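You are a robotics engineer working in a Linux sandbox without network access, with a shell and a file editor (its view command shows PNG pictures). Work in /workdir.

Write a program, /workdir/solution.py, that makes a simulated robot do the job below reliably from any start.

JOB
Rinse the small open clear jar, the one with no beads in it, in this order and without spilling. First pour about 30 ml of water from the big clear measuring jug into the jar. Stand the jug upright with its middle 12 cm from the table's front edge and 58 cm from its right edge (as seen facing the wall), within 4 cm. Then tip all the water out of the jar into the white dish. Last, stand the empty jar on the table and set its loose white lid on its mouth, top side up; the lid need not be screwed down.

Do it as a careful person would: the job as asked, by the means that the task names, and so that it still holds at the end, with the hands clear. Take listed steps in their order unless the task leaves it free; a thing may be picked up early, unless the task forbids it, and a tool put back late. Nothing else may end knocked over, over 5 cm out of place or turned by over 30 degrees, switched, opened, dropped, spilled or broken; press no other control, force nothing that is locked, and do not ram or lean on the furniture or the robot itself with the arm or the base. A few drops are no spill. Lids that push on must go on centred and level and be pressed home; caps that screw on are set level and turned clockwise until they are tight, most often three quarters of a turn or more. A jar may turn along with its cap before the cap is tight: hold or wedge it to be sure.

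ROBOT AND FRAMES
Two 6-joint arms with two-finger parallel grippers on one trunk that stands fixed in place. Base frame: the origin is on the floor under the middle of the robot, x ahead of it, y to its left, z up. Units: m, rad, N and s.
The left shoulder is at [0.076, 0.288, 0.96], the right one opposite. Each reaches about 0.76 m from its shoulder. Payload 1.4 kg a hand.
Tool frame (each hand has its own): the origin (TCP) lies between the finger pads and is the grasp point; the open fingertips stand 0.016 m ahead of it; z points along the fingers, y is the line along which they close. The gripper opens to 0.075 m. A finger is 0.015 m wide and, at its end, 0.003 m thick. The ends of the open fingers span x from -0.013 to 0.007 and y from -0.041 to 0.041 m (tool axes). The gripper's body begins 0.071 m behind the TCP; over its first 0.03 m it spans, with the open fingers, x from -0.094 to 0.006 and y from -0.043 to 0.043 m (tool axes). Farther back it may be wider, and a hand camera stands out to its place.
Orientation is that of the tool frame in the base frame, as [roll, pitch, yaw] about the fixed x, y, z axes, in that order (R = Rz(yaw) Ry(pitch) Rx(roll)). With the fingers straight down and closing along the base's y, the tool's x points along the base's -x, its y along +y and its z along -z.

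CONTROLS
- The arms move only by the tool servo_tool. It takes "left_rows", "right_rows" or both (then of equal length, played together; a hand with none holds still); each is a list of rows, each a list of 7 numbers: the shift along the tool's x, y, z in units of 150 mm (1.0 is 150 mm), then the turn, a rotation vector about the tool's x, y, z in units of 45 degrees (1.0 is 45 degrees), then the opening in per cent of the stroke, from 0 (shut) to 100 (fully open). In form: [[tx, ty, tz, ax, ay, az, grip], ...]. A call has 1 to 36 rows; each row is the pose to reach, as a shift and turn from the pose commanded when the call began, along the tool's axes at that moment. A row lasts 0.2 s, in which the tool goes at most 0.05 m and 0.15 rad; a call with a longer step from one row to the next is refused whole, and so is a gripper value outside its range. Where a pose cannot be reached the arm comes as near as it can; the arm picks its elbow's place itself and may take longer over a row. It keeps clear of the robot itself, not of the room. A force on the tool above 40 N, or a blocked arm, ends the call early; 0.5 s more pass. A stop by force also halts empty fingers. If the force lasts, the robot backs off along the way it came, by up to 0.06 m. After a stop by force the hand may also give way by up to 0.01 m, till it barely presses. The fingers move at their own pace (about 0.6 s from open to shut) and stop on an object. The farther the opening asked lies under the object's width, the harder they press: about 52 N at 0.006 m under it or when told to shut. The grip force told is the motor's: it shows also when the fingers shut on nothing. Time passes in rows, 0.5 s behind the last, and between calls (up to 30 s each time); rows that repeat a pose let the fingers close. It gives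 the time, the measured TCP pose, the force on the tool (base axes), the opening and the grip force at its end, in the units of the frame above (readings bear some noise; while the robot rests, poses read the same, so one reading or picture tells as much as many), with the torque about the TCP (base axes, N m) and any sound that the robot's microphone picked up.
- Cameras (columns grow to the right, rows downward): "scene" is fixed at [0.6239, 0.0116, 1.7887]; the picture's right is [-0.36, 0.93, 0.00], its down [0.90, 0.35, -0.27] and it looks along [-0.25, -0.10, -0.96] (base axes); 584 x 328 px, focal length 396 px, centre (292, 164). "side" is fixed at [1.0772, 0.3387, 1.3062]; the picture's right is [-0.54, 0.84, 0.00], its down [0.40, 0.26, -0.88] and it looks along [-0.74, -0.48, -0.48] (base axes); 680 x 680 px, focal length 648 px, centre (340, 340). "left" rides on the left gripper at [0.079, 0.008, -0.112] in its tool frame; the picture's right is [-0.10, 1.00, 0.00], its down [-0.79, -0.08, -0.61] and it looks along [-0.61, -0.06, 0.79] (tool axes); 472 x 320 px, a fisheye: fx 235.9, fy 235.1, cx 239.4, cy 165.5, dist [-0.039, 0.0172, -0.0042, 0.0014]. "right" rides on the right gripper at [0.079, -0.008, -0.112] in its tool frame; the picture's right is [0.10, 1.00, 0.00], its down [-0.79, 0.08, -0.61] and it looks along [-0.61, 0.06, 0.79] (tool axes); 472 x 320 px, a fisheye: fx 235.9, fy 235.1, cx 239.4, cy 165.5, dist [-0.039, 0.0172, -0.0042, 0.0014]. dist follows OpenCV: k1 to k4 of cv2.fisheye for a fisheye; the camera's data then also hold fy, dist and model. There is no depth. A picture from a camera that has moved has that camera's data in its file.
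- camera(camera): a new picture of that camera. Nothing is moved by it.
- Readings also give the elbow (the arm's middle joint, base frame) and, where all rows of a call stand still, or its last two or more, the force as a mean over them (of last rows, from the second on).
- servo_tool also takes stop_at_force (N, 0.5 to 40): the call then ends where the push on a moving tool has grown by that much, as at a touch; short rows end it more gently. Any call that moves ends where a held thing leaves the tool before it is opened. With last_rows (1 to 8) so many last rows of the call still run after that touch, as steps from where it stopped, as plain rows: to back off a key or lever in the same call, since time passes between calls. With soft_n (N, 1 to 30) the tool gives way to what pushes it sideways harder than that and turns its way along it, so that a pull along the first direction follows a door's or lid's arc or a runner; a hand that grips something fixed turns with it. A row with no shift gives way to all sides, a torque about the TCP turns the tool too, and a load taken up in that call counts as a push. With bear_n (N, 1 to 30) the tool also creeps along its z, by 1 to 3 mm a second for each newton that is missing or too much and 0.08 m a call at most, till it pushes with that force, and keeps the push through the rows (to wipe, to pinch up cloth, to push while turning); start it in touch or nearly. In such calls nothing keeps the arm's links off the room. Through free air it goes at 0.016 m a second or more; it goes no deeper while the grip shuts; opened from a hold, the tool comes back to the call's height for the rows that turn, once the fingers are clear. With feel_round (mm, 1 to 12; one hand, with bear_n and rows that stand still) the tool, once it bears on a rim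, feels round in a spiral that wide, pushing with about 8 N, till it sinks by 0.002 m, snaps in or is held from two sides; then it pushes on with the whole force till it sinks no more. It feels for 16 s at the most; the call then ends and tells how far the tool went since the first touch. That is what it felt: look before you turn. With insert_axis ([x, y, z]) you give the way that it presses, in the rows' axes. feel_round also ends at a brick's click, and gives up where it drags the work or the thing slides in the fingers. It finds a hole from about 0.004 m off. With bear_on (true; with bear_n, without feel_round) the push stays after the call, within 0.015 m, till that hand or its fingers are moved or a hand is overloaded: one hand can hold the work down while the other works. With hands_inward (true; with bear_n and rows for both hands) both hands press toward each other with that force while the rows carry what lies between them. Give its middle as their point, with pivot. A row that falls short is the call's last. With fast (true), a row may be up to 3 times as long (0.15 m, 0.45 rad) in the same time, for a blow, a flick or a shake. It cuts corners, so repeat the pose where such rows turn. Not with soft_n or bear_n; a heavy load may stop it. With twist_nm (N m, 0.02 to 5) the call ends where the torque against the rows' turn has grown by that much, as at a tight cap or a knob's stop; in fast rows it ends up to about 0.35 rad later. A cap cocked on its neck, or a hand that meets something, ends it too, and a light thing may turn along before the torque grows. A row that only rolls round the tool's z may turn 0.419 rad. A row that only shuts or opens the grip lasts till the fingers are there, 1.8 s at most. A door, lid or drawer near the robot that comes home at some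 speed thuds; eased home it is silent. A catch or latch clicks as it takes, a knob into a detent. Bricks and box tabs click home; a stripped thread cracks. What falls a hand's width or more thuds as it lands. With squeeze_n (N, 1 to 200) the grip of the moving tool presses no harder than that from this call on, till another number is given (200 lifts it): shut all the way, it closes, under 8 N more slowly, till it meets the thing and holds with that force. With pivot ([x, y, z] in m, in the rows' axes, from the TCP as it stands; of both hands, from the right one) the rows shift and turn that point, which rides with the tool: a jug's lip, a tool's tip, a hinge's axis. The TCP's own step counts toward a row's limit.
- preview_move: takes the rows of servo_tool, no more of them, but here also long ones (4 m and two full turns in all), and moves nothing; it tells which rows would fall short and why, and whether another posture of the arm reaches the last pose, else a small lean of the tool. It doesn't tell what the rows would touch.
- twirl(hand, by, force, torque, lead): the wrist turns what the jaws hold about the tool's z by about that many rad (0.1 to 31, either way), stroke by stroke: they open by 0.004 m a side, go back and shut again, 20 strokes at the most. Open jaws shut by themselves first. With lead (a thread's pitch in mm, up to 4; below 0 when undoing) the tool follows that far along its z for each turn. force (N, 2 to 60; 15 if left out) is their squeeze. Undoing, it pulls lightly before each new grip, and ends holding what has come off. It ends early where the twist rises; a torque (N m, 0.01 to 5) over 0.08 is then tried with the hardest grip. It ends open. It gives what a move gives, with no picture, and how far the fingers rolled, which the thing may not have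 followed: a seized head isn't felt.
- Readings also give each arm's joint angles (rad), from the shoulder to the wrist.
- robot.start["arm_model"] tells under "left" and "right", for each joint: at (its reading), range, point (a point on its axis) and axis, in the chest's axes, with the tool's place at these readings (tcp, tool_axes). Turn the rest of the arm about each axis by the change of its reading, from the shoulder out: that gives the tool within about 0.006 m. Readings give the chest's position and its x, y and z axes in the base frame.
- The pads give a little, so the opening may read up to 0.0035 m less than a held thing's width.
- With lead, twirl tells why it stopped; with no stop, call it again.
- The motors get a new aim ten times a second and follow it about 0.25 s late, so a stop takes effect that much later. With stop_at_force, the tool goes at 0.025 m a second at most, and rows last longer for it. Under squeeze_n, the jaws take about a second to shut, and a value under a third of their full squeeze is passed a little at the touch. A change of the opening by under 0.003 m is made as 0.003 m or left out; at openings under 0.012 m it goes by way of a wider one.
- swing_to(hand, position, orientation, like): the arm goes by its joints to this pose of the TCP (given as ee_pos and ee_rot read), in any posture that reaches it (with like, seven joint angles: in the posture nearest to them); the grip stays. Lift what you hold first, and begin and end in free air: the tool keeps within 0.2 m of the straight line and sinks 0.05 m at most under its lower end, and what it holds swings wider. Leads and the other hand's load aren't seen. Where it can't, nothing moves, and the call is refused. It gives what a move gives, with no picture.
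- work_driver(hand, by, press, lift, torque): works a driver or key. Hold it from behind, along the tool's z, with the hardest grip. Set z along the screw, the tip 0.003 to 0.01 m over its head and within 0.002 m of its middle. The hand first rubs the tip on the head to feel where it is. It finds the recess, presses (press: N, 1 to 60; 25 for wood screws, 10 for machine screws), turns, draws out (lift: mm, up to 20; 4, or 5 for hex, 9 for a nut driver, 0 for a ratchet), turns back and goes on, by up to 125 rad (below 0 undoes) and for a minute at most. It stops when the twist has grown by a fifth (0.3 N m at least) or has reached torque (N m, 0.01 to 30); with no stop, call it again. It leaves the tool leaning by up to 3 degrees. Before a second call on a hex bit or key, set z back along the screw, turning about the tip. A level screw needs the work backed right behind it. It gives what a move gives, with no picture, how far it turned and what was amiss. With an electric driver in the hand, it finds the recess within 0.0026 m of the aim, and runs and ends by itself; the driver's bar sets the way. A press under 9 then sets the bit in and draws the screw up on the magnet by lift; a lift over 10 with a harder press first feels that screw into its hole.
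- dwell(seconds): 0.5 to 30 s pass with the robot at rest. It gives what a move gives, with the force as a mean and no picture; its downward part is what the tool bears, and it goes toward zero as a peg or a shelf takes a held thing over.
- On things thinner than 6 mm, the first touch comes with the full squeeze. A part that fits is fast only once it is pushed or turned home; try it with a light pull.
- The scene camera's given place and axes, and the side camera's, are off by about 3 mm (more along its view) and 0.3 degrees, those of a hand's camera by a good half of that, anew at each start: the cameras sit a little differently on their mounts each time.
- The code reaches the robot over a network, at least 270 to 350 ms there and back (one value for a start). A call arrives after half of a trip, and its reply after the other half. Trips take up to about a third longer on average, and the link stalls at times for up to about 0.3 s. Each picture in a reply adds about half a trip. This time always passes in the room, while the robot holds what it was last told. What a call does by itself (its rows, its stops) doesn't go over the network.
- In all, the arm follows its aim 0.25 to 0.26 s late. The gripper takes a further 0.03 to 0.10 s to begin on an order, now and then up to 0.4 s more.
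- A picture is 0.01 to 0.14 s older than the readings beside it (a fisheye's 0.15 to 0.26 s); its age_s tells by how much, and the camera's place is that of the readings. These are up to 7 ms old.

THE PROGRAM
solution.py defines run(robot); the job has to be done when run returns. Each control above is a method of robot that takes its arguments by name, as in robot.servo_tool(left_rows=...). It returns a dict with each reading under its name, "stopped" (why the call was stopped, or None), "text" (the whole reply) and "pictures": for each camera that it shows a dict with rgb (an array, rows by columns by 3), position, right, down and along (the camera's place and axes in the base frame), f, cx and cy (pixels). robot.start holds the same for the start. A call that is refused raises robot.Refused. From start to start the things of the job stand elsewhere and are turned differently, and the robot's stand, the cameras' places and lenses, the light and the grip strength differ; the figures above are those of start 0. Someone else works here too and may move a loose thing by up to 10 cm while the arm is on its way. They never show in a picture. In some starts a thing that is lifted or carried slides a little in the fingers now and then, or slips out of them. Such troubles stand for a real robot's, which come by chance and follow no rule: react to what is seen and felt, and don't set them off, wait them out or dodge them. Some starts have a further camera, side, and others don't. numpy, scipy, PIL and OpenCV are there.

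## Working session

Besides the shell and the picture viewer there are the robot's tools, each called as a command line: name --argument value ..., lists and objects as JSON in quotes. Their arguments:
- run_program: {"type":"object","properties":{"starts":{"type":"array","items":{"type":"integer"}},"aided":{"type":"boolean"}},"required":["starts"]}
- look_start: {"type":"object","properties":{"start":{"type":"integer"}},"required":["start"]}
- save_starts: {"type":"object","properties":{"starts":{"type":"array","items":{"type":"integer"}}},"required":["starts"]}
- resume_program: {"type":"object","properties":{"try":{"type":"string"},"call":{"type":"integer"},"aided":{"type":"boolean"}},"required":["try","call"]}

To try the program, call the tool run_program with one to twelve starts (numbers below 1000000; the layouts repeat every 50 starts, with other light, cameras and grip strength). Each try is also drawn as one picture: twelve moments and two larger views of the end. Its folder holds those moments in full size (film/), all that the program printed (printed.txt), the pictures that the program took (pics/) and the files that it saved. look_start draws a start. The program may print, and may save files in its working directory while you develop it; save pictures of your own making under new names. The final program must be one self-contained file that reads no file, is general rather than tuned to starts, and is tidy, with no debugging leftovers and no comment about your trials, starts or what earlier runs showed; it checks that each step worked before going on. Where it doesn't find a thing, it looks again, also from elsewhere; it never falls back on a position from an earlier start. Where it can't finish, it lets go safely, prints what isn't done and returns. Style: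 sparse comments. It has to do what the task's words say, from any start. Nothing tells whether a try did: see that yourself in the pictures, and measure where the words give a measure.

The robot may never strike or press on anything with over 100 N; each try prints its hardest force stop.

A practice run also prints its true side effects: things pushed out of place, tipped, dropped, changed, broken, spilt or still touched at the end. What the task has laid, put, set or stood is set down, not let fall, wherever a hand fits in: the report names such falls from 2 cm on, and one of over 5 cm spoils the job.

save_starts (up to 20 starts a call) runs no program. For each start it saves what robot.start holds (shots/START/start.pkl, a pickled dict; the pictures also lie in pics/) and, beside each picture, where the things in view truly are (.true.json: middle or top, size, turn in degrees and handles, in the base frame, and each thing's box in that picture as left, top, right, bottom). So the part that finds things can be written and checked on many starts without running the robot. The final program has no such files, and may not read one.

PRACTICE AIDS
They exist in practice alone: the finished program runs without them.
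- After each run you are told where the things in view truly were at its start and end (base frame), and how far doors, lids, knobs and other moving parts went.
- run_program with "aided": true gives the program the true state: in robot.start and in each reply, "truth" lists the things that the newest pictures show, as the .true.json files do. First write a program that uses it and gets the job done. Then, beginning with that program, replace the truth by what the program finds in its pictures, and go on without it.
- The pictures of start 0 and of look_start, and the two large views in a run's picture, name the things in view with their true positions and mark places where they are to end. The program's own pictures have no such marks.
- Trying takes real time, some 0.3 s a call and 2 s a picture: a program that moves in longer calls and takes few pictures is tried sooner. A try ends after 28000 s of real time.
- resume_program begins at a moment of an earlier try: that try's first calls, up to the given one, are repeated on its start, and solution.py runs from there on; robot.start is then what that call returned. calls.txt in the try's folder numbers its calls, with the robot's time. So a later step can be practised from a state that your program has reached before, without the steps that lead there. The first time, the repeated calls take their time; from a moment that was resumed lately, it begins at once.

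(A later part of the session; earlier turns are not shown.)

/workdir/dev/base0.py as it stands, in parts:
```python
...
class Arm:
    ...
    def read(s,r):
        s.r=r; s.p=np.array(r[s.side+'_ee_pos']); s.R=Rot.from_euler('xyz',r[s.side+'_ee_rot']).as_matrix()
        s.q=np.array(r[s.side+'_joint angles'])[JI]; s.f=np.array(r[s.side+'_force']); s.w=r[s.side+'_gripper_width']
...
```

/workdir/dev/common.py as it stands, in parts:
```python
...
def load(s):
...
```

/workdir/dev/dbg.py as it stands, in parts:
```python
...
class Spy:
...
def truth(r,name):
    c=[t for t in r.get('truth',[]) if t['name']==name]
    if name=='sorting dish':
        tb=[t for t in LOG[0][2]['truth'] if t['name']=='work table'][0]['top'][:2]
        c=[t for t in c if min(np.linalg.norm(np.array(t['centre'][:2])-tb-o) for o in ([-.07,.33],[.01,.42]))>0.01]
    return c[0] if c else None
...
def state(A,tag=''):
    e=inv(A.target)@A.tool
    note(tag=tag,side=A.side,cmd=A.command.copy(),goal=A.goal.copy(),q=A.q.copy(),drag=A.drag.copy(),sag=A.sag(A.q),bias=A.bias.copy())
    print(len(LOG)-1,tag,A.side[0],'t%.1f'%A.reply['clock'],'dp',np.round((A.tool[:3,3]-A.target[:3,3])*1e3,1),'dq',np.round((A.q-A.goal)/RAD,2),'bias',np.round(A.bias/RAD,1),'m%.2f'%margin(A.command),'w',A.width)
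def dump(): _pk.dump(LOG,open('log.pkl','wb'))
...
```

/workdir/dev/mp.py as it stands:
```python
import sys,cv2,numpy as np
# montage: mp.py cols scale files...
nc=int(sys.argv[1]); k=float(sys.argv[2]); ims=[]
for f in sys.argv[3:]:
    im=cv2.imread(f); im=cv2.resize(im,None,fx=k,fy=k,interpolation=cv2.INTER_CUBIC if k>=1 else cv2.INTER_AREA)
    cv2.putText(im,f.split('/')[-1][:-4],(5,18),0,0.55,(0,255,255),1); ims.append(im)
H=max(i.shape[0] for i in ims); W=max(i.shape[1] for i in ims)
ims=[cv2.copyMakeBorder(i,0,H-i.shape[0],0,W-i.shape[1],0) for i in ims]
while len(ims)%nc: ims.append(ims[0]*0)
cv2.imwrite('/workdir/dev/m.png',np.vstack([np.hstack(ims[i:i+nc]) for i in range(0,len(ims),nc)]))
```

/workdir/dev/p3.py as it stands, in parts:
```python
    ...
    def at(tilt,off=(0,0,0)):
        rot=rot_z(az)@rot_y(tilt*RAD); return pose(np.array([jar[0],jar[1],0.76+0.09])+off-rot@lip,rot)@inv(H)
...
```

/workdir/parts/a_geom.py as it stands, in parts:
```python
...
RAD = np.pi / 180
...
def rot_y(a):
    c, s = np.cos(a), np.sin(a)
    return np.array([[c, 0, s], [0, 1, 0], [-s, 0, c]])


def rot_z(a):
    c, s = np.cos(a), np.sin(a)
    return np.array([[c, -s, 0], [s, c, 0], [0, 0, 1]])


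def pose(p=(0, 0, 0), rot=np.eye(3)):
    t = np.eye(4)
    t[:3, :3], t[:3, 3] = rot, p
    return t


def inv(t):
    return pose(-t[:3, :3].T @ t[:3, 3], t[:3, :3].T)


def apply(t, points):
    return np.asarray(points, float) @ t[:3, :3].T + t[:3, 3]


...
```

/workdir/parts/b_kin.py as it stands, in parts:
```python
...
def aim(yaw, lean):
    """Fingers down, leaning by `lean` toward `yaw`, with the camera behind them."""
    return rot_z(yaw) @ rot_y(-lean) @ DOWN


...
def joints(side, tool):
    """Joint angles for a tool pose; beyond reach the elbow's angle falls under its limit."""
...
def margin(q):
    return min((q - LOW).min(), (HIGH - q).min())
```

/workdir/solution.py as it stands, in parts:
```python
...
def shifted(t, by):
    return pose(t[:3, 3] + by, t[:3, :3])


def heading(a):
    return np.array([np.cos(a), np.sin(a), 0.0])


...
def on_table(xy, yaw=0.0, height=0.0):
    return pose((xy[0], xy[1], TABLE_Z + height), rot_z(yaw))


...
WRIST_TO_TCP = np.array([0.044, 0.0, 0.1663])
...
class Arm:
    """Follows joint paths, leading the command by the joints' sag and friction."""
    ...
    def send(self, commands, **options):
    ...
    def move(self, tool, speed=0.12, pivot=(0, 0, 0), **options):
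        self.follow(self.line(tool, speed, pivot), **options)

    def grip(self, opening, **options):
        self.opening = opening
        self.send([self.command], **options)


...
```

```bash
cd /workdir; cat > parts/d_cam.py <<'E'
# ----------------------------------------------------------------- cameras

class View:
    """One picture with its camera model; `at` is the camera's pose."""

    def __init__(self, picture):
        self.rgb = picture["rgb"]
        axes = np.array([picture["right"], picture["down"], picture["along"]], float).T
        self.at = pose(picture["position"], Rotation.from_matrix(axes).as_matrix())
        self.focal = np.array([picture["f"], picture.get("fy", picture["f"])])
        self.centre = np.array([picture["cx"], picture["cy"]])
        self.dist = picture.get("dist")

    def stretch(self, angle):
        a2, k = angle * angle, self.dist
        return 1 + a2 * (k[0] + a2 * (k[1] + a2 * (k[2] + a2 * k[3])))

    def project(self, points):
        p = apply(inv(self.at), points)
        if self.dist is None:
            return p[..., :2] / np.maximum(p[..., 2:], 1e-6) * self.focal + self.centre
        r = np.hypot(p[..., 0], p[..., 1]) + 1e-12
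        angle = np.arctan2(r, p[..., 2])
        return p[..., :2] * (angle * self.stretch(angle) / r)[..., None] * self.focal + self.centre

    def rays(self, pixels):
        m = (np.asarray(pixels, float) - self.centre) / self.focal
        r = np.hypot(m[..., 0], m[..., 1]) + 1e-12
        angle = np.arctan(r) if self.dist is None else r
        if self.dist is not None:
            for _ in range(6):
                angle = r / self.stretch(angle)
        rays = np.concatenate([m * (np.sin(angle) / r)[..., None], np.cos(angle)[..., None]], -1)
        return rays @ self.at[:3, :3].T

    def hit(self, pixels, z):
        rays = self.rays(pixels)
        return self.at[:3, 3] + rays * ((z - self.at[2, 3]) / rays[..., 2])[..., None]


E
cat > dev/t.py <<'E'
exec(open('/workdir/dev/common.py').read())
d,_=load(0); V=View(d['pictures']['right']); M=inv(pose(d['right_ee_pos'],Rotation.from_euler('xyz',d['right_ee_rot']).as_matrix()))@V.at
print(M)
lip=np.array([0.0715,0,0.145])
def G(b,s,phi): return pose(rot_z(b)@[0.0565,0,0.117],rot_z(b)@rot_y(3*RAD)@aim(s*90*RAD,phi))
print('beta s lean | per jar pos best margin@az | px lip, mouth, jar foot | cam elev, dist')
for b in (-150,-120,-90,-60,60,90,120,150):
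  for s in(1,-1):
    for phi in (0,20,40,55):
        g=G(b*RAD,s,phi*RAD); o='';good=0
        for jar in ((0.42,-0.08),(0.47,-0.02),(0.55,0.0),(0.55,0.1)):
            def T(az,t):
                rot=rot_z(az*RAD)@rot_y(t*RAD); return pose(np.r_[jar,0.85+max(0,60-t)*0.0018]-rot@lip,rot)@g
            m,az=max((min(margin(joints('right',T(az,t))) for t in(25,50,74)),az) for az in range(-180,180,10))
            o+=' %5.2f@%4d'%(m,az); good+=m>0.25
        V.at=T(az,66)@M
        px=V.project([np.r_[jar,0.85],np.r_[jar,0.818],np.r_[jar,0.76]]); v=V.at[:3,3]-np.r_[jar,0.79]
        if good: print('%4d %2d %2d'%(b,s,phi),o,'|',px.round().astype(int).tolist(),'el %d d %.2f'%(np.degrees(np.arcsin(v[2]/np.linalg.norm(v))),np.linalg.norm(v)))
E
python3 dev/t.py
```

```text
[[ 0.0986 -0.7875 -0.6083  0.0791]
 [ 0.9951  0.0769  0.0619 -0.0085]
 [-0.002  -0.6115  0.7913 -0.1124]
 [ 0.      0.      0.      1.    ]]
beta s lean | per jar pos best margin@az | px lip, mouth, jar foot | cam elev, dist
-150  1  0   0.32@-180 -0.15@-130 -0.57@-110 -0.83@ -60 | [[390, 223], [395, 221], [401, 217]] el 82 d 0.25
-150  1 20   0.53@ 140 -0.31@ 120 -0.90@ 120 -1.42@ 130 | [[381, 215], [388, 206], [397, 195]] el 74 d 0.26
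-150  1 40   0.82@ 130  0.69@ 120 -0.36@ 120 -0.79@ 120 | [[374, 203], [384, 189], [397, 171]] el 65 d 0.27
-150  1 55   0.94@ 120  0.94@ 120  0.51@ 110 -0.36@ 120 | [[371, 192], [384, 176], [399, 154]] el 58 d 0.27
-150 -1  0   0.42@ 170 -0.37@ -60 -0.96@ 130 -1.48@ 140 | [[35, 113], [21, 84], [7, 47]] el 57 d 0.20
-150 -1 20   0.65@ -90  0.61@ -90 -0.29@ -60 -0.73@ -50 | [[28, 137], [6, 103], [-19, 56]] el 47 d 0.18
-150 -1 40   0.09@-150  0.26@-140  0.42@ -70  0.38@ -50 | [[29, 163], [-3, 131], [-44, 80]] el 37 d 0.18
-150 -1 55  -0.31@-120 -0.08@-130  0.16@-130  0.28@ -90 | [[34, 180], [-4, 153], [-57, 109]] el 30 d 0.17
-120  1  0   0.25@ 150 -0.16@ -60 -0.31@ -70 -0.58@ -60 | [[350, 247], [347, 249], [343, 251]] el 84 d 0.26
-120  1 40   0.46@ 120 -0.31@ 120 -0.95@ 120 -1.49@ 120 | [[336, 206], [336, 194], [337, 179]] el 72 d 0.28
-120  1 55   0.67@ 110  0.22@ 120 -0.71@ 110 -1.17@ 120 | [[334, 188], [336, 173], [339, 152]] el 64 d 0.28
-120 -1  0   0.60@-110  0.26@ -70 -0.65@ -60 -1.14@ -60 | [[54, 64], [49, 16], [48, -44]] el 48 d 0.16
-120 -1 20   0.32@-180  0.37@ -80  0.26@ -80 -0.56@ -70 | [[33, 104], [10, 44], [-9, -43]] el 35 d 0.14
 -90  1  0   0.25@ -70  0.23@ -70  0.21@ -70 -0.51@ -80 | [[306, 257], [293, 261], [276, 266]] el 72 d 0.24
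 -90  1 20   0.38@ -60  0.34@ -60 -0.31@ -60 -0.78@ -60 | [[299, 234], [288, 229], [274, 223]] el 73 d 0.26
 -90  1 40   0.35@ -50  0.23@ -50 -0.44@ -60 -0.85@ -50 | [[296, 208], [287, 196], [275, 181]] el 67 d 0.27
 -90  1 55   0.32@ -40  0.16@ -50 -0.40@ -50 -0.89@ -40 | [[295, 187], [288, 171], [278, 149]] el 61 d 0.27
 -90 -1  0   0.63@-150  0.55@ -90 -0.35@ -70 -0.79@ -60 | [[111, 35], [128, -30], [160, -107]] el 42 d 0.13
 -90 -1 20   0.07@ 170  0.28@-180  0.28@-120 -0.44@ -90 | [[83, 83], [82, -11], [113, -151]] el 27 d 0.09
 -60  1  0   0.24@ -80  0.30@ -80  0.01@ -80 -0.41@-110 | [[263, 253], [238, 255], [206, 257]] el 60 d 0.22
 -60  1 20   0.53@ -70  0.56@ -70  0.20@ -80 -0.59@ -70 | [[260, 232], [238, 226], [210, 217]] el 60 d 0.23
 -60  1 40   0.80@ -60  0.80@ -50  0.54@ -60 -0.34@ -50 | [[259, 208], [239, 195], [213, 177]] el 56 d 0.24
 -60  1 55   0.90@ -50  0.87@ -40  0.76@ -50  0.15@ -50 | [[259, 188], [241, 171], [216, 147]] el 51 d 0.25
 -60 -1  0   0.69@-170  0.72@-100  0.20@ -80 -0.59@ -70 | [[197, 56], [245, -5], [311, -71]] el 39 d 0.11
 -60 -1 20   0.07@ 150  0.31@ 160  0.28@-150 -0.39@-110 | [[185, 108], [244, 21], [348, -95]] el 25 d 0.08
  60  1  0   0.65@-130  0.70@ 170  0.21@ 140 -0.59@ 150 | [[315, 69], [280, -1], [224, -83]] el 34 d 0.11
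  60  1 20   0.07@ -90  0.32@ -90  0.28@-140 -0.39@-170 | [[323, 122], [292, 27], [214, -119]] el 19 d 0.07
  60 -1  0   0.25@ 130  0.24@ 150  0.07@ 150 -0.41@-170 | [[199, 249], [221, 254], [247, 259]] el 65 d 0.22
  60 -1 20   0.58@ 140  0.57@ 140  0.20@ 140 -0.59@ 150 | [[202, 228], [222, 225], [248, 220]] el 64 d 0.23
  60 -1 40   0.80@ 120  0.80@ 120  0.57@ 120 -0.36@ 130 | [[205, 204], [224, 194], [249, 180]] el 59 d 0.24
  60 -1 55   0.91@ 110  0.89@ 110  0.74@ 120  0.11@ 120 | [[207, 184], [226, 170], [252, 150]] el 54 d 0.25
  90  1  0   0.65@-150  0.55@ 160 -0.34@ 130 -0.80@ 140 | [[392, 67], [388, 4], [373, -76]] el 39 d 0.14
  90  1 20   0.07@-110  0.28@-110  0.28@-180 -0.44@ 170 | [[413, 116], [433, 36], [439, -95]] el 24 d 0.10
  90 -1  0   0.27@ 130  0.27@ 130  0.16@ 130 -0.52@ 150 | [[153, 248], [163, 253], [175, 260]] el 76 d 0.24
  90 -1 20   0.36@ 120  0.31@ 130 -0.33@ 130 -0.76@ 130 | [[161, 225], [170, 221], [181, 217]] el 76 d 0.26
  90 -1 40   0.30@ 110  0.25@ 120 -0.39@ 120 -0.88@ 130 | [[166, 199], [175, 188], [186, 174]] el 69 d 0.27
  90 -1 55   0.34@ 110  0.18@ 110 -0.43@ 110 -0.87@ 120 | [[170, 178], [178, 162], [188, 142]] el 63 d 0.27
 120  1  0   0.60@ 170  0.26@ 140 -0.65@ 130 -1.15@ 130 | [[432, 102], [444, 59], [454, 4]] el 47 d 0.17
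 120  1 20   0.34@-110  0.37@ 150  0.26@ 140 -0.56@ 150 | [[446, 141], [475, 92], [506, 20]] el 35 d 0.15
 120 -1  0   0.29@ -90 -0.19@ 130 -0.25@ 130 -0.57@ 140 | [[108, 232], [109, 234], [109, 237]] el 87 d 0.25
 120 -1 40   0.47@ -50 -0.29@ -50 -0.95@ -50 -1.46@ -50 | [[126, 191], [125, 179], [124, 163]] el 72 d 0.27
 120 -1 55   0.68@ -50  0.28@ -50 -0.67@ -50 -1.19@ -40 | [[130, 173], [128, 157], [126, 134]] el 64 d 0.27
 150  1  0   0.42@-110 -0.38@ 130 -0.98@ -70 -1.47@ -60 | [[438, 147], [453, 123], [470, 92]] el 58 d 0.21
 150  1 20   0.60@ 150  0.60@ 160 -0.29@ 120 -0.73@ 130 | [[440, 170], [464, 143], [492, 104]] el 48 d 0.20
 150  1 40   0.10@-140  0.26@-150  0.42@ 130  0.38@ 130 | [[436, 193], [468, 169], [511, 130]] el 38 d 0.19
 150  1 55  -0.31@-170 -0.08@-170  0.15@-170  0.28@ 170 | [[429, 208], [466, 189], [519, 157]] el 32 d 0.19
 150 -1  0   0.31@-110 -0.13@-160 -0.58@ 170 -0.84@ 130 | [[70, 202], [63, 198], [54, 193]] el 79 d 0.24
 150 -1 20   0.52@ -80 -0.33@ -60 -0.92@ -60 -1.41@ -50 | [[80, 194], [71, 184], [61, 170]] el 72 d 0.25
 150 -1 40   0.86@ -70  0.68@ -50 -0.32@ -50 -0.82@ -50 | [[88, 182], [77, 167], [65, 145]] el 63 d 0.25
 150 -1 55   0.89@ -60  0.92@ -50  0.56@ -50 -0.38@ -40 | [[92, 171], [80, 153], [65, 127]] el 57 d 0.25
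```

```bash
cd /workdir; cat > dev/p3.py <<'E'
def run(robot):
    try: main(Spy(robot))
    finally: dump()
def jugshow(R):
    t=truth(R.robot.last,'water jug')
    if t: print('     jug',t['centre'],t['yaw'],t['tilt'],t['handles'],'in tool',np.round(1e3*apply(inv(R.tool),t['centre']),1),np.round(1e3*apply(inv(R.tool),t['handles'][0]),1),'F',R.force,R.reply['right_ft_torque'])
lip=np.array([0.0715,0,0.145])
def GR(b,s,phi): return pose(rot_z(b)@[0.0565,s*0.007,0.119],rot_z(b)@rot_y(3*RAD)@aim(s*90*RAD,phi))
def main(robot):
    L,R=Arm(robot,'left'),Arm(robot,'right')
    t=truth(robot.start,'water jug'); a=t['yaw']*RAD+np.pi
    J=on_table(np.array(t['centre'])+0.0145*heading(a),a)
    jar=np.array(truth(robot.start,'spare bead jar')['centre'])
    R.move(shifted(R.target,[-0.03,0,0.08])); state(R,'up')
    G=GR(-138*RAD,1,48*RAD)
    print(joints('right',J@G),margin(joints('right',J@G)))
    R.grip(0.04)
    R.move(shifted(J@G,[0,0,0.065])); state(R,'pre'); robot.camera(camera='right')
    R.move(J@G,speed=0.06); state(R,'in'); jugshow(R); robot.camera(camera='right')
    R.grip(0); R.send([R.command]); state(R,'grip'); jugshow(R); robot.camera(camera='right'); robot.camera(camera='side')
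    t=truth(robot.last,'water jug'); a=t['yaw']*RAD+np.pi
    J=on_table(np.array(t['centre'])+0.0145*heading(a),a)
    H=inv(R.tool)@J
    R.goal=R.q.copy()
    R.weight,R.weight_at=6.0,apply(H,[0,0,0.045])
    R.move(shifted(R.target,[0,0,0.03]),speed=0.04); state(R,'lift'); jugshow(R); robot.camera(camera='right')
    az=np.arctan2(jar[1]+0.3,jar[0]-0.06)+85*RAD
    def at(tilt,off=(0,0,0)):
        rot=rot_z(az)@rot_y(tilt*RAD); return pose(np.array([jar[0],jar[1],0.76+0.09])+off-rot@lip,rot)@inv(H)
    for tl,off in((10,-0.08*heading(az)+[0,0,0.08]),(30,-0.03*heading(az)+[0,0,0.06]),(45,(0,0,0.035)),(55,(0,0,0.012))):
        print(margin(joints('right',at(tl,off))))
        R.move(at(tl,off),speed=0.07); state(R,str(tl)); jugshow(R); robot.camera(camera='right')
    for cam in('scene','side'): robot.camera(camera=cam)
    j=np.array([jar[0],jar[1],0.8])
    for i,(yaw,lean,d) in enumerate(((-90,30,0.24),(-50,15,0.25),(-70,20,0.24))):
        rot=aim(yaw*RAD,lean*RAD); v=rot@[-0.47,0,0.883]
        T=pose(j+[0,0,0.0]-d*v-rot@[0.079,0,-0.112],rot); print(T[:3,3],margin(joints('left',T)))
        if i==0: L.move(shifted(T,[0,0.05,0.08]))
        L.move(T); state(L,'look'); robot.camera(camera='left')
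    for tilt in np.arange(57,67.1,1):
        R.move(at(tilt,(0,0,0.0)),speed=0.02); state(R,str(tilt)); jugshow(R); robot.camera(camera='left'); robot.camera(camera='side'); robot.camera(camera='right')
        if tilt in(60,63,66): robot.camera(camera='scene')
E
cat parts/*.py dev/dbg.py dev/p3.py > solution.py
```

```text
(no output)
```

run_program --starts '[23]' --aided true

```text
start 23: the program crashed; ended at 48 s after 28 calls; force stops 0; side effects: jug tipped; jug is still touched; picture: runs/007_start23/film.png
truly, at the start (base frame, m): water jug middle [0.481, -0.236, 0.832], turned -113.0 degrees; spare bead jar middle [0.402, 0.045, 0.789], turned 117.0 degrees; work table top [0.75, 0.05, 0.76], turned -90.0 degrees; sorting dish middle [0.479, 0.282, 0.772], turned 64.0 degrees; jar lid middle [0.45, 0.15, 0.766], turned -90.0 degrees; round-nose pliers handle middle [0.632, -0.055, 0.766], turned to -0.0 degrees (shut 0.0, open 15.0); sponge middle [0.68, -0.48, 0.776]; brass bangle middle [0.72, -0.37, 0.762], turned -90.0 degrees; round-nose pliers middle [0.657, -0.051, 0.766], turned -90.0 degrees
truly, at the end (base frame, m): water jug middle [0.474, -0.064, 0.884], turned -49.0 degrees; spare bead jar middle [0.402, 0.045, 0.789], turned 117.0 degrees; work table top [0.75, 0.05, 0.76], turned -90.0 degrees; sorting dish middle [0.479, 0.282, 0.772], turned 64.0 degrees; jar lid middle [0.45, 0.15, 0.766], turned -90.0 degrees; round-nose pliers handle middle [0.632, -0.055, 0.766], turned to -0.0 degrees (shut 0.0, open 15.0); round-nose pliers middle [0.657, -0.051, 0.766], turned -90.0 degrees; spacer bead middle [0.653, 0.172, 0.762], turned -4.0 degrees; spacer bead middle [0.667, 0.175, 0.762], turned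 -5.0 degrees; ear hook middle [0.72, 0.095, 0.761], turned -92.0 degrees; ear hook middle [0.721, 0.1, 0.761], turned -5.0 degrees; ear hook middle [0.705, 0.126, 0.761], turned -29.0 degrees; bead link middle [0.722, 0.113, 0.763], turned 66.0 degrees; bead drop middle [0.781, 0.075, 0.763], turned to -101.1 degrees (shut -125.0, open 125.0); bead earring middle [0.79, 0.088, 0.761], turned -28.0 degrees; bead drop middle [0.799, 0.079, 0.763], turned to 101.0 degrees (shut -125.0, open 125.0)
truly, parts that move: round-nose pliers handle turns from 0 (shut) to 15 (open) degrees: -0 at the start, -0 to -0 on the way, -0 at the end; flat-nose pliers handle turns from 0 (shut) to 24 (open) degrees: -0 at the start, -0 to -0 on the way, -0 at the end; bead drop turns from -125 (shut) to 125 (open) degrees: -101.1 at the start, -101.1 to -101.1 on the way, -101.1 at the end; bead drop turns from -125 (shut) to 125 (open) degrees: 101 at the start, 101 to 101 on the way, 101 at the end; bead drop turns from -125 (shut) to 125 (open) degrees: -67.2 at the start, -67.2 to -67.2 on the way, -67.2 at the end
5] F [ 7.   3.9 -2.5] [0.16, -0.13, 0.04]
0.8027081444739492
17 45 r t31.6 dp [-0.9  1.2  1. ] dq [ 0.08 -0.2   0.11 -0.12  0.26 -0.24] bias [-0.1  0.   0.4 -0.7 -0.1  0.2] m0.80 w 0.0068
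     jug [0.476, -0.037, 0.89] -51.0 41 [[0.511, -0.081, 0.947]] in tool [51.1 40.  26.7] [ 84.3 -18.3 -16.9] F [ 5.7  3.4 -2.9] [0.18, -0.04, 0.04]
0.8502905929683138
19 55 r t34.1 dp [-0.6 -0.7  6.3] dq [ 0.05 -0.82  0.12  0.25 -0.17  0.36] bias [-0.1  0.9  0.3 -1.   0.1 -0.2] m0.84 w 0.0068
     jug [0.476, -0.036, 0.892] -51.0 51 [[0.504, -0.072, 0.959]] in tool [49.7 39.4 27.3] [ 83.6 -19.6 -16.7] F [ 1.4  0.5 -1.9] [0.24, 0.04, 0.03]
[0.402  0.1242 0.8696] 0.8029016115597991
24 look l t44.6 dp [10.3  3.9 11.1] dq [ 0.9  -1.54 -0.17 -1.15  0.47  0.68] bias [-1.   1.4  0.2  0.8 -0.3 -0.5] m0.82 w 0.075
[0.36   0.095  0.8951] 0.747302487707961
!! 26 None ['left hand out of reach, approached as far as the arm can: row 3 (row 3: the arm would meet the other arm; short by 0.004 m and 0.035 rad)']
26 look l t46.7 dp [ 35.   31.7 -30.7] dq [ 12.58   3.81   2.96  -3.01 -21.67 -47.25] bias [-13.6  -2.4  -2.7   3.8  21.4  46.7] m0.73 w 0.0748
[0.3794 0.107  0.8823] 0.8206138711800384
Traceback (most recent call last):
  File "solution.py", line 284, in run
    try: main(Spy(robot))
         ~~~~^^^^^^^^^^^^
  File "solution.py", line 321, in main
    L.move(T); state(L,'look'); robot.camera(camera='left')
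    ~~~~~~^^^
  File "solution.py", line 206, in move
    self.follow(self.line(tool, speed, pivot), **options)
    ~~~~~~~~~~~^^^^^^^^^^^^^^^^^^^^^^^^^^^^^^^^^^^^^^^^^^
  File "solution.py", line 190, in follow
    self.send(commands[i:i + 36], **options)
    ~~~~~~~~~^^^^^^^^^^^^^^^^^^^^^^^^^^^^^^^
  File "solution.py", line 177, in send
    self.take(self.robot.servo_tool(**{self.side + "_rows": np.array(rows).tolist()}, **options))
              ~~~~~~~~~~~~~~~~~~~~~^^^^^^^^^^^^^^^^^^^^^^^^^^^^^^^^^^^^^^^^^^^^^^^^^^^^^^^^^^^^^
  File "solution.py", line 260, in g
    r=f(**kw); s.last=r; LOG.append((n,kw,r,{}))
Refused: row 1 steps farther than a row can; nothing moved
```

```bash
cd /workdir; head -24 runs/007_start23/printed.txt | cut -c1-190; cd runs/007_start23/pics; ls *.png | tr '\n' ' '; R=($(ls *_right.png)); python3 /workdir/dev/mp.py 2 1.7 ${R[1]} ${R[3]} ${R[6]} ${R[8]} $(ls *_left.png|tail -2|head -1) $(ls *_scene.png|tail -1); cp /workdir/dev/m.png /workdir/dev/m1.png; python3 /workdir/dev/mp.py 2 1.1 $(ls *_side.png|tail -2)
```

```text
1 up r t1.9 dp [-0.4  0.  -0.3] dq [ 0.04  0.18 -0.06  0.16 -0.    0.19] bias [-0.  -0.2  0.1 -0.2  0.  -0.2] m0.28 w 0.075
[-0.0317  0.3101  2.0744 -0.0386  0.3014  0.2125] 0.9796149208706448
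3 pre r t7.3 dp [-2.  -0.1 -1.3] dq [-0.05 -0.08  0.17  0.34  0.04 -0.18] bias [ 0.  -0.1 -0.  -0.5 -0.  -0. ] m1.12 w 0.04
5 in r t10.6 dp [2.5 0.7 3.3] dq [ 0.19 -0.16 -0.29 -0.17 -0.21  0.15] bias [-0.2  0.1  0.3 -0.3  0.2 -0.2] m0.97 w 0.04
     jug [0.481, -0.236, 0.832] -113.0 0 [[0.449, -0.31, 0.84]] in tool [51.9 43.7 20.2] [ 80.  -15.3 -27.6] F [0.1 0.1 1.6] [0.04, 0.06, 0.01]
8 grip r t13.3 dp [2.5 1.9 3.6] dq [ 0.3  -0.19 -0.26 -0.26 -0.2  -0.28] bias [-0.2  0.1  0.3 -0.3  0.2 -0.2] m0.97 w 0.0086
     jug [0.483, -0.238, 0.833] -113.0 0 [[0.451, -0.312, 0.84]] in tool [50.9 39.7 20.3] [ 79.4 -19.4 -27.1] F [-0.1 -0.5  2.8] [0.05, 0.49, 0.1]
11 lift r t16.3 dp [-3.9  0.7 -2.7] dq [ 0.06  0.09 -0.22  1.45  0.02 -0.14] bias [-0.2 -0.1  0.5 -1.8  0.1 -0. ] m1.07 w 0.0084
     jug [0.477, -0.239, 0.858] -113.0 1 [[0.446, -0.313, 0.866]] in tool [54.2 38.1 21.2] [ 81.8 -21.3 -25.8] F [ 0.1 -0.7 -7.5] [-0.13, -0.2, 0.03]
0.46345155027443197
13 10 r t24.9 dp [3.6 0.1 8.4] dq [-0.17 -1.18  0.82 -1.55  0.22 -0.11] bias [-0.   1.2 -0.3 -0.2 -0.1  0. ] m0.44 w 0.0084
     jug [0.525, -0.092, 0.88] -50.0 10 [[0.575, -0.152, 0.901]] in tool [53.6 36.1 19.8] [ 82.1 -23.5 -26.7] F [-8.6 -2.3 -6. ] [0.0, -0.24, -0.05]
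0.7143741281057814
15 30 r t28.5 dp [ 1.1 -0.3 -7.3] dq [ 0.01  1.31 -0.88  0.61 -0.26  0.14] bias [-0.  -0.2  0.5 -0.9  0.2 -0.1] m0.69 w 0.007
     jug [0.495, -0.062, 0.879] -50.0 27 [[0.539, -0.115, 0.922]] in tool [52.2 39.7 25.7] [ 84.7 -19.4 -19.5] F [ 7.   3.9 -2.5] [0.16, -0.13, 0.04]
0.8027081444739492
17 45 r t31.6 dp [-0.9  1.2  1. ] dq [ 0.08 -0.2   0.11 -0.12  0.26 -0.24] bias [-0.1  0.   0.4 -0.7 -0.1  0.2] m0.80 w 0.0068
     jug [0.476, -0.037, 0.89] -51.0 41 [[0.511, -0.081, 0.947]] in tool [51.1 40.  26.7] [ 84.3 -18.3 -16.9] F [ 5.7  3.4 -2.9] [0.18, -0.04, 0.04]
0.8502905929683138
19 55 r t34.1 dp [-0.6 -0.7  6.3] dq [ 0.05 -0.82  0.12  0.25 -0.17  0.36] bias [-0.1  0.9  0.3 -1.   0.1 -0.2] m0.84 w 0.0068
     jug [0.476, -0.036, 0.892] -51.0 51 [[0.504, -0.072, 0.959]] in tool [49.7 39.4 27.3] [ 83.6 -19.6 -16.7] F [ 1.4  0.5 -1.9] [0.24, 0.04, 0.03]
[0.402  0.1242 0.8696] 0.8029016115597991
24 look l t44.6 dp [10.3  3.9 11.1] dq [ 0.9  -1.54 -0.17 -1.15  0.47  0.68] bias [-1.   1.4  0.2  0.8 -0.3 -0.5] m0.82 w 0.075
[0.36   0.095  0.8951] 0.747302487707961
000_left.png 000_right.png 000_scene.png 000_side.png 005_right.png 007_right.png 011_right.png 012_side.png 014_right.png 017_right.png 019_right.png 022_right.png 024_right.png 025_scene.png 026_side.png 030_left.png 032_left.png 
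```

View /workdir/dev/m1.png

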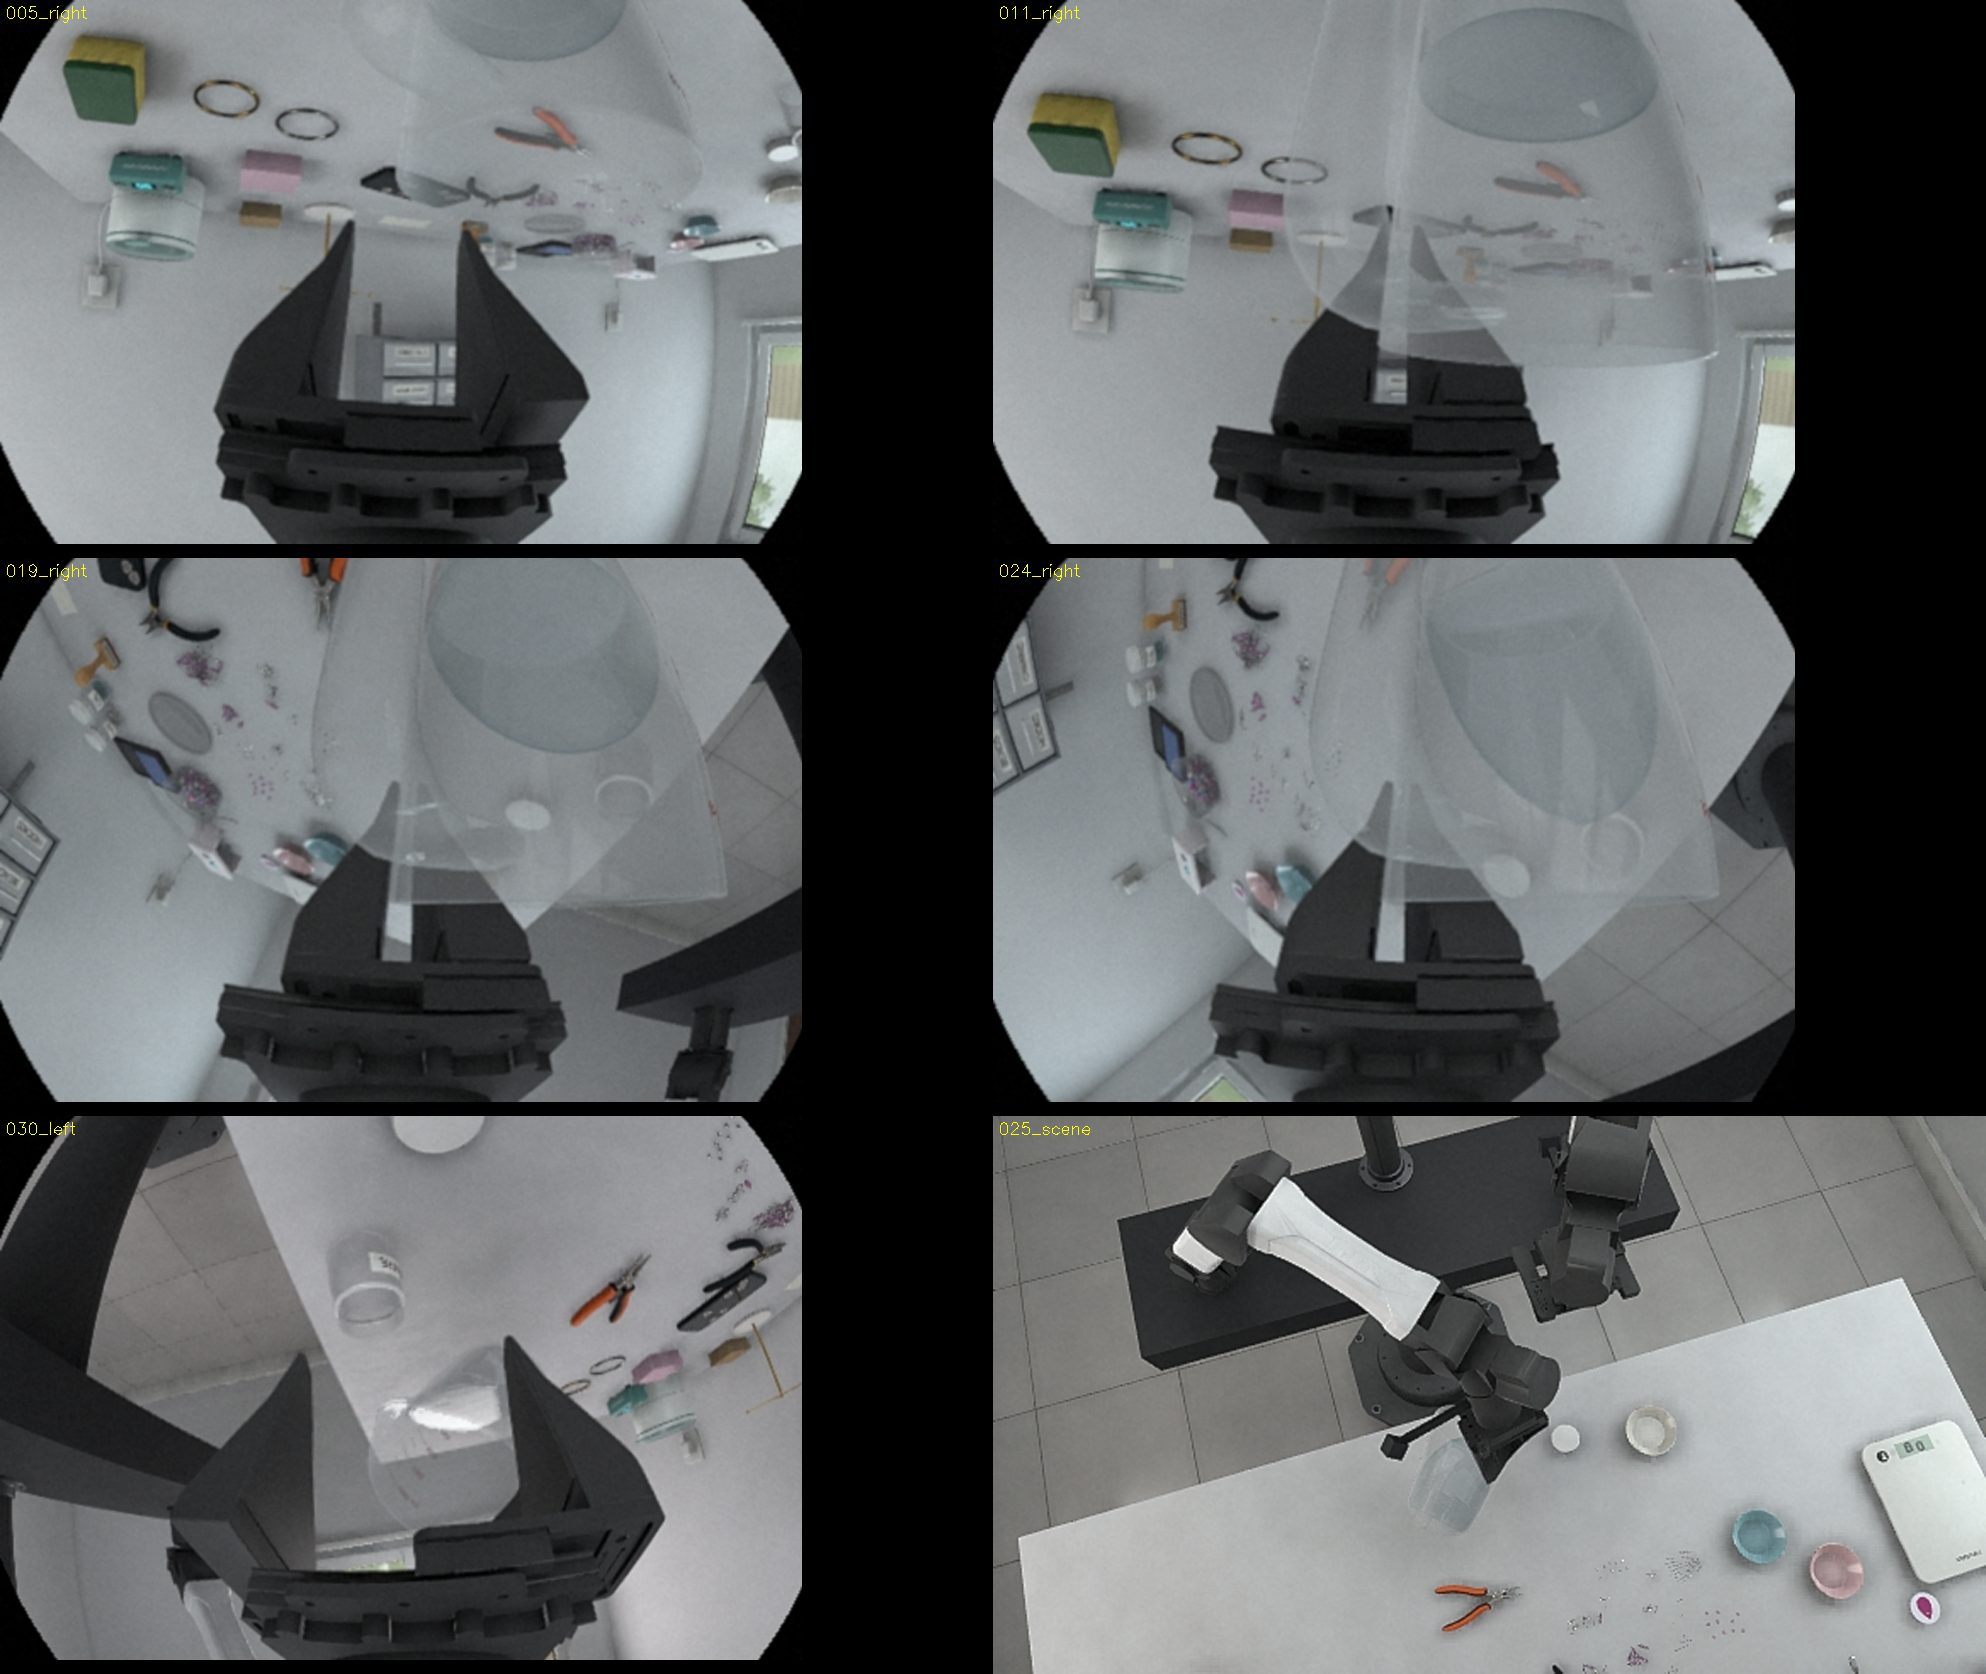

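View /workdir/dev/m.png

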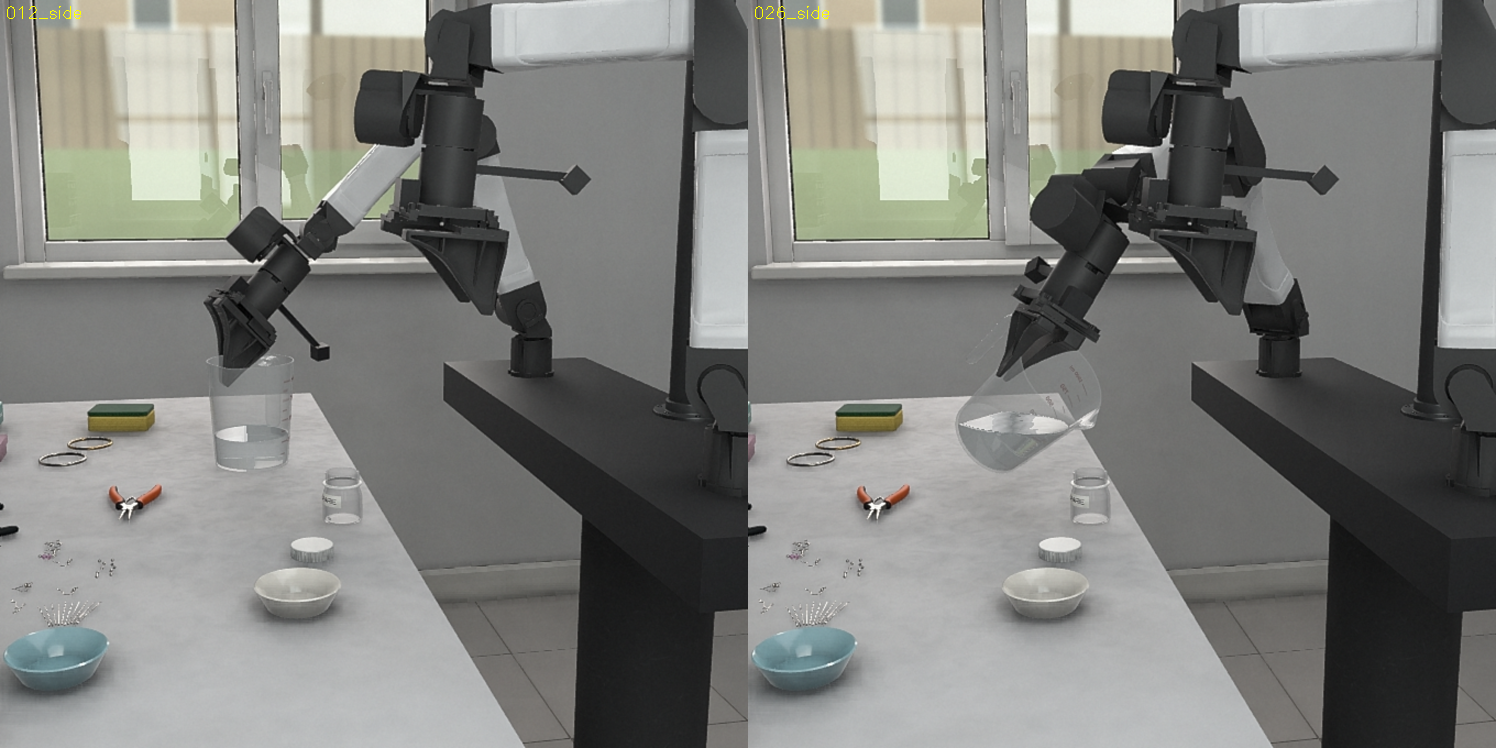

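```bash
cd /workdir; cat > dev/t.py <<'E'
exec(open('/workdir/dev/common.py').read())
d,_=load(0); V=View(d['pictures']['right']); M=inv(pose(d['right_ee_pos'],Rotation.from_euler('xyz',d['right_ee_rot']).as_matrix()))@V.at
lip=np.array([0.0715,0,0.145])
for phi in (30,40,50,60):
    g=pose([-0.095,0,0.085],aim(-90*RAD,phi*RAD))
    for jar in ((0.42,-0.08),(0.47,-0.02),(0.55,0.0),(0.55,0.1),(0.62,0.05),(0.68,0.07),(0.33,0.11)):
        def T(az,t):
            rot=rot_z(az*RAD)@rot_y(t*RAD); return pose(np.r_[jar,0.85+max(0,60-t)*0.0018]-rot@lip,rot)@g
        ms=[(min(margin(joints('right',T(az,t))) for t in(0,25,50,74)),az) for az in range(-180,180,10)]
        m,az=max(ms); ok=[a for x,a in ms if x>0.25]
        t=T(az,66); V.at=t@M; w=t[:3,3]-t[:3,:3]@WRIST_TO_TCP
        px=V.project([np.r_[jar,0.85],np.r_[jar,0.806],np.r_[jar,0.76]]); v=V.at[:3,3]-np.r_[jar,0.79]
        print(phi,jar,'%.2f@%d'%(m,az),(ok[0],ok[-1]) if ok else None,px.round().astype(int).tolist(),'el %d d %.2f'%(np.degrees(np.arcsin(v[2]/np.linalg.norm(v))),np.linalg.norm(v)),(w-np.r_[jar,.76]).round(2),'dq/dtilt',((joints('right',T(az,67))-joints('right',T(az,66)))/RAD).round(1))
E
python3 dev/t.py
python3 - <<'E'
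s=open('/workdir/dev/p3.py').read()
s=s.replace("G=GR(-138*RAD,1,48*RAD)","G=pose([-0.0945,-0.002,0.085],aim(-90*RAD,50*RAD))")
s=s.replace("R.grip(0.04)\n    R.move(shifted(J@G,[0,0,0.065]))","R.grip(0.036)\n    R.move(J@G@pose([0,0,-0.06]))")
s=s.replace("+85*RAD","+65*RAD")
a=s.index("    for i,(yaw,lean,d)"); b=s.index("    for tilt in np.arange")
s=s[:a]+"""    for i,(yaw,lean,off) in enumerate(((-20,10,(-0.13,0.22,0.19)),(-30,15,(-0.08,0.21,0.16)))):
        rot=aim(yaw*RAD,lean*RAD)
        T=pose(np.r_[jar[:2],0.76]+off-rot@[0.079,0,-0.112],rot); print(T[:3,3],margin(joints('left',T)))
        L.move(T); state(L,'look'); robot.camera(camera='left')
"""+s[b:]
s=s.replace("    R.move(shifted(R.target,[-0.03","    L.opening=0.0; L.move(pose([0.33,0.33,0.98],aim(0,0.3)))\n    R.move(shifted(R.target,[-0.03")
s=s.replace("np.arange(57,67.1,1)","np.arange(57,68.1,1)")
open('/workdir/dev/p3.py','w').write(s)
E
cat parts/*.py dev/dbg.py dev/p3.py > solution.py
```

```text
30 (0.42, -0.08) 0.75@140 (110, 150) [[444, 243], [464, 219], [478, 199]] el 56 d 0.26 [-0.05 -0.02  0.29] dq/dtilt [ 0.5 -0.1  0.5 -1.2 -0.9  0.8]
30 (0.47, -0.02) 0.54@130 (120, 130) [[444, 243], [464, 219], [478, 199]] el 56 d 0.26 [-0.05 -0.01  0.29] dq/dtilt [ 0.4 -0.   0.4 -1.1 -0.9  0.9]
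30 (0.55, 0.0) 0.29@110 (110, 110) [[444, 243], [464, 219], [478, 199]] el 56 d 0.26 [-0.05  0.01  0.29] dq/dtilt [ 0.3  0.2 -0.2 -0.4 -1.   0.7]
30 (0.55, 0.1) -0.55@120 None [[444, 243], [464, 219], [478, 199]] el 56 d 0.26 [-0.05  0.    0.29] dq/dtilt [ 0.3  0.1  0.  -0.7 -0.9  0.9]
30 (0.62, 0.05) -0.76@110 None [[444, 243], [464, 219], [478, 199]] el 56 d 0.26 [-0.05  0.01  0.29] dq/dtilt [ 0.3  0.1 -0.1 -0.5 -0.9  0.8]
30 (0.68, 0.07) -1.27@110 None [[444, 243], [464, 219], [478, 199]] el 56 d 0.26 [-0.05  0.01  0.29] dq/dtilt [ 0.3  0.1 -0.  -0.7 -0.9  0.9]
30 (0.33, 0.11) 0.50@150 (140, 160) [[444, 243], [464, 219], [478, 199]] el 56 d 0.26 [-0.05 -0.02  0.29] dq/dtilt [ 0.4  0.   0.3 -1.1 -0.9  0.9]
40 (0.42, -0.08) 0.75@130 (110, 160) [[435, 244], [458, 220], [475, 200]] el 52 d 0.27 [-0.07 -0.03  0.28] dq/dtilt [ 0.5  0.   0.3 -1.  -0.9  0.9]
40 (0.47, -0.02) 0.72@130 (110, 140) [[435, 244], [458, 220], [475, 200]] el 52 d 0.27 [-0.07 -0.03  0.28] dq/dtilt [ 0.5  0.   0.3 -1.  -0.8  1. ]
40 (0.55, 0.0) 0.48@120 (100, 120) [[435, 244], [458, 220], [475, 200]] el 52 d 0.27 [-0.07 -0.02  0.28] dq/dtilt [ 0.4  0.   0.2 -1.  -0.8  1.1]
40 (0.55, 0.1) 0.04@120 None [[435, 244], [458, 220], [475, 200]] el 52 d 0.27 [-0.07 -0.02  0.28] dq/dtilt [ 0.3  0.1  0.1 -0.9 -0.8  1.1]
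40 (0.62, 0.05) -0.37@110 None [[435, 244], [458, 220], [475, 200]] el 52 d 0.27 [-0.08 -0.01  0.28] dq/dtilt [ 0.3  0.1 -0.  -0.8 -0.8  1.1]
40 (0.68, 0.07) -0.87@110 None [[435, 244], [458, 220], [475, 200]] el 52 d 0.27 [-0.08 -0.01  0.28] dq/dtilt [ 0.3  0.1 -0.  -0.9 -0.8  1.2]
40 (0.33, 0.11) 0.71@160 (130, 170) [[435, 244], [458, 220], [475, 200]] el 52 d 0.27 [-0.04 -0.06  0.28] dq/dtilt [ 0.4 -0.1  0.4 -1.1 -0.8  0.9]
50 (0.42, -0.08) 0.69@120 (100, 170) [[427, 243], [452, 220], [472, 200]] el 48 d 0.27 [-0.09 -0.04  0.27] dq/dtilt [ 0.6  0.1  0.1 -0.8 -0.9  1. ]
50 (0.47, -0.02) 0.83@130 (100, 150) [[427, 243], [452, 220], [472, 200]] el 48 d 0.27 [-0.08 -0.06  0.27] dq/dtilt [ 0.5  0.   0.2 -0.8 -0.7  0.9]
50 (0.55, 0.0) 0.78@120 (100, 130) [[427, 243], [452, 220], [472, 200]] el 48 d 0.27 [-0.09 -0.04  0.27] dq/dtilt [ 0.4  0.1  0.1 -0.8 -0.7  1. ]
50 (0.55, 0.1) 0.59@120 (110, 120) [[427, 243], [452, 220], [472, 200]] el 48 d 0.27 [-0.09 -0.04  0.27] dq/dtilt [ 0.3  0.2 -0.1 -0.7 -0.7  1.1]
50 (0.62, 0.05) 0.37@110 (110, 110) [[427, 243], [452, 220], [472, 200]] el 48 d 0.27 [-0.1  -0.03  0.27] dq/dtilt [ 0.3  0.2 -0.2 -0.7 -0.7  1.2]
50 (0.68, 0.07) -0.53@110 None [[427, 243], [452, 220], [472, 200]] el 48 d 0.27 [-0.1  -0.03  0.27] dq/dtilt [ 0.3  0.2 -0.1 -0.7 -0.6  1.2]
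50 (0.33, 0.11) 0.85@150 (-180, 170) [[427, 243], [452, 220], [472, 200]] el 48 d 0.27 [-0.05 -0.08  0.27] dq/dtilt [ 0.5  0.   0.2 -0.8 -0.8  1. ]
60 (0.42, -0.08) 0.64@160 (90, 170) [[419, 239], [447, 218], [469, 199]] el 44 d 0.27 [-0.03 -0.12  0.27] dq/dtilt [ 0.3 -0.4  0.7 -0.9 -0.4  0.6]
60 (0.47, -0.02) 0.74@120 (90, 160) [[419, 239], [447, 218], [469, 199]] el 44 d 0.27 [-0.1  -0.07  0.27] dq/dtilt [ 0.5  0.1  0.  -0.5 -0.7  1. ]
60 (0.55, 0.0) 0.82@120 (90, 140) [[419, 239], [447, 218], [469, 199]] el 44 d 0.27 [-0.1  -0.07  0.27] dq/dtilt [ 0.4  0.   0.1 -0.5 -0.6  1. ]
60 (0.55, 0.1) 0.81@120 (100, 130) [[419, 239], [447, 218], [469, 199]] el 44 d 0.27 [-0.1  -0.07  0.27] dq/dtilt [ 0.3  0.1 -0.1 -0.5 -0.6  1.1]
60 (0.62, 0.05) 0.69@110 (90, 120) [[419, 239], [447, 218], [469, 199]] el 44 d 0.27 [-0.11 -0.05  0.27] dq/dtilt [ 0.3  0.2 -0.2 -0.4 -0.6  1.1]
60 (0.68, 0.07) -0.28@110 None [[419, 239], [447, 218], [469, 199]] el 44 d 0.27 [-0.11 -0.05  0.27] dq/dtilt [ 0.3  2.1 -4.2  1.6 -0.5  1.1]
60 (0.33, 0.11) 0.75@140 (-180, 170) [[419, 239], [447, 218], [469, 199]] el 44 d 0.27 [-0.07 -0.1   0.27] dq/dtilt [ 0.5  0.1 -0.  -0.5 -0.7  1. ]
```

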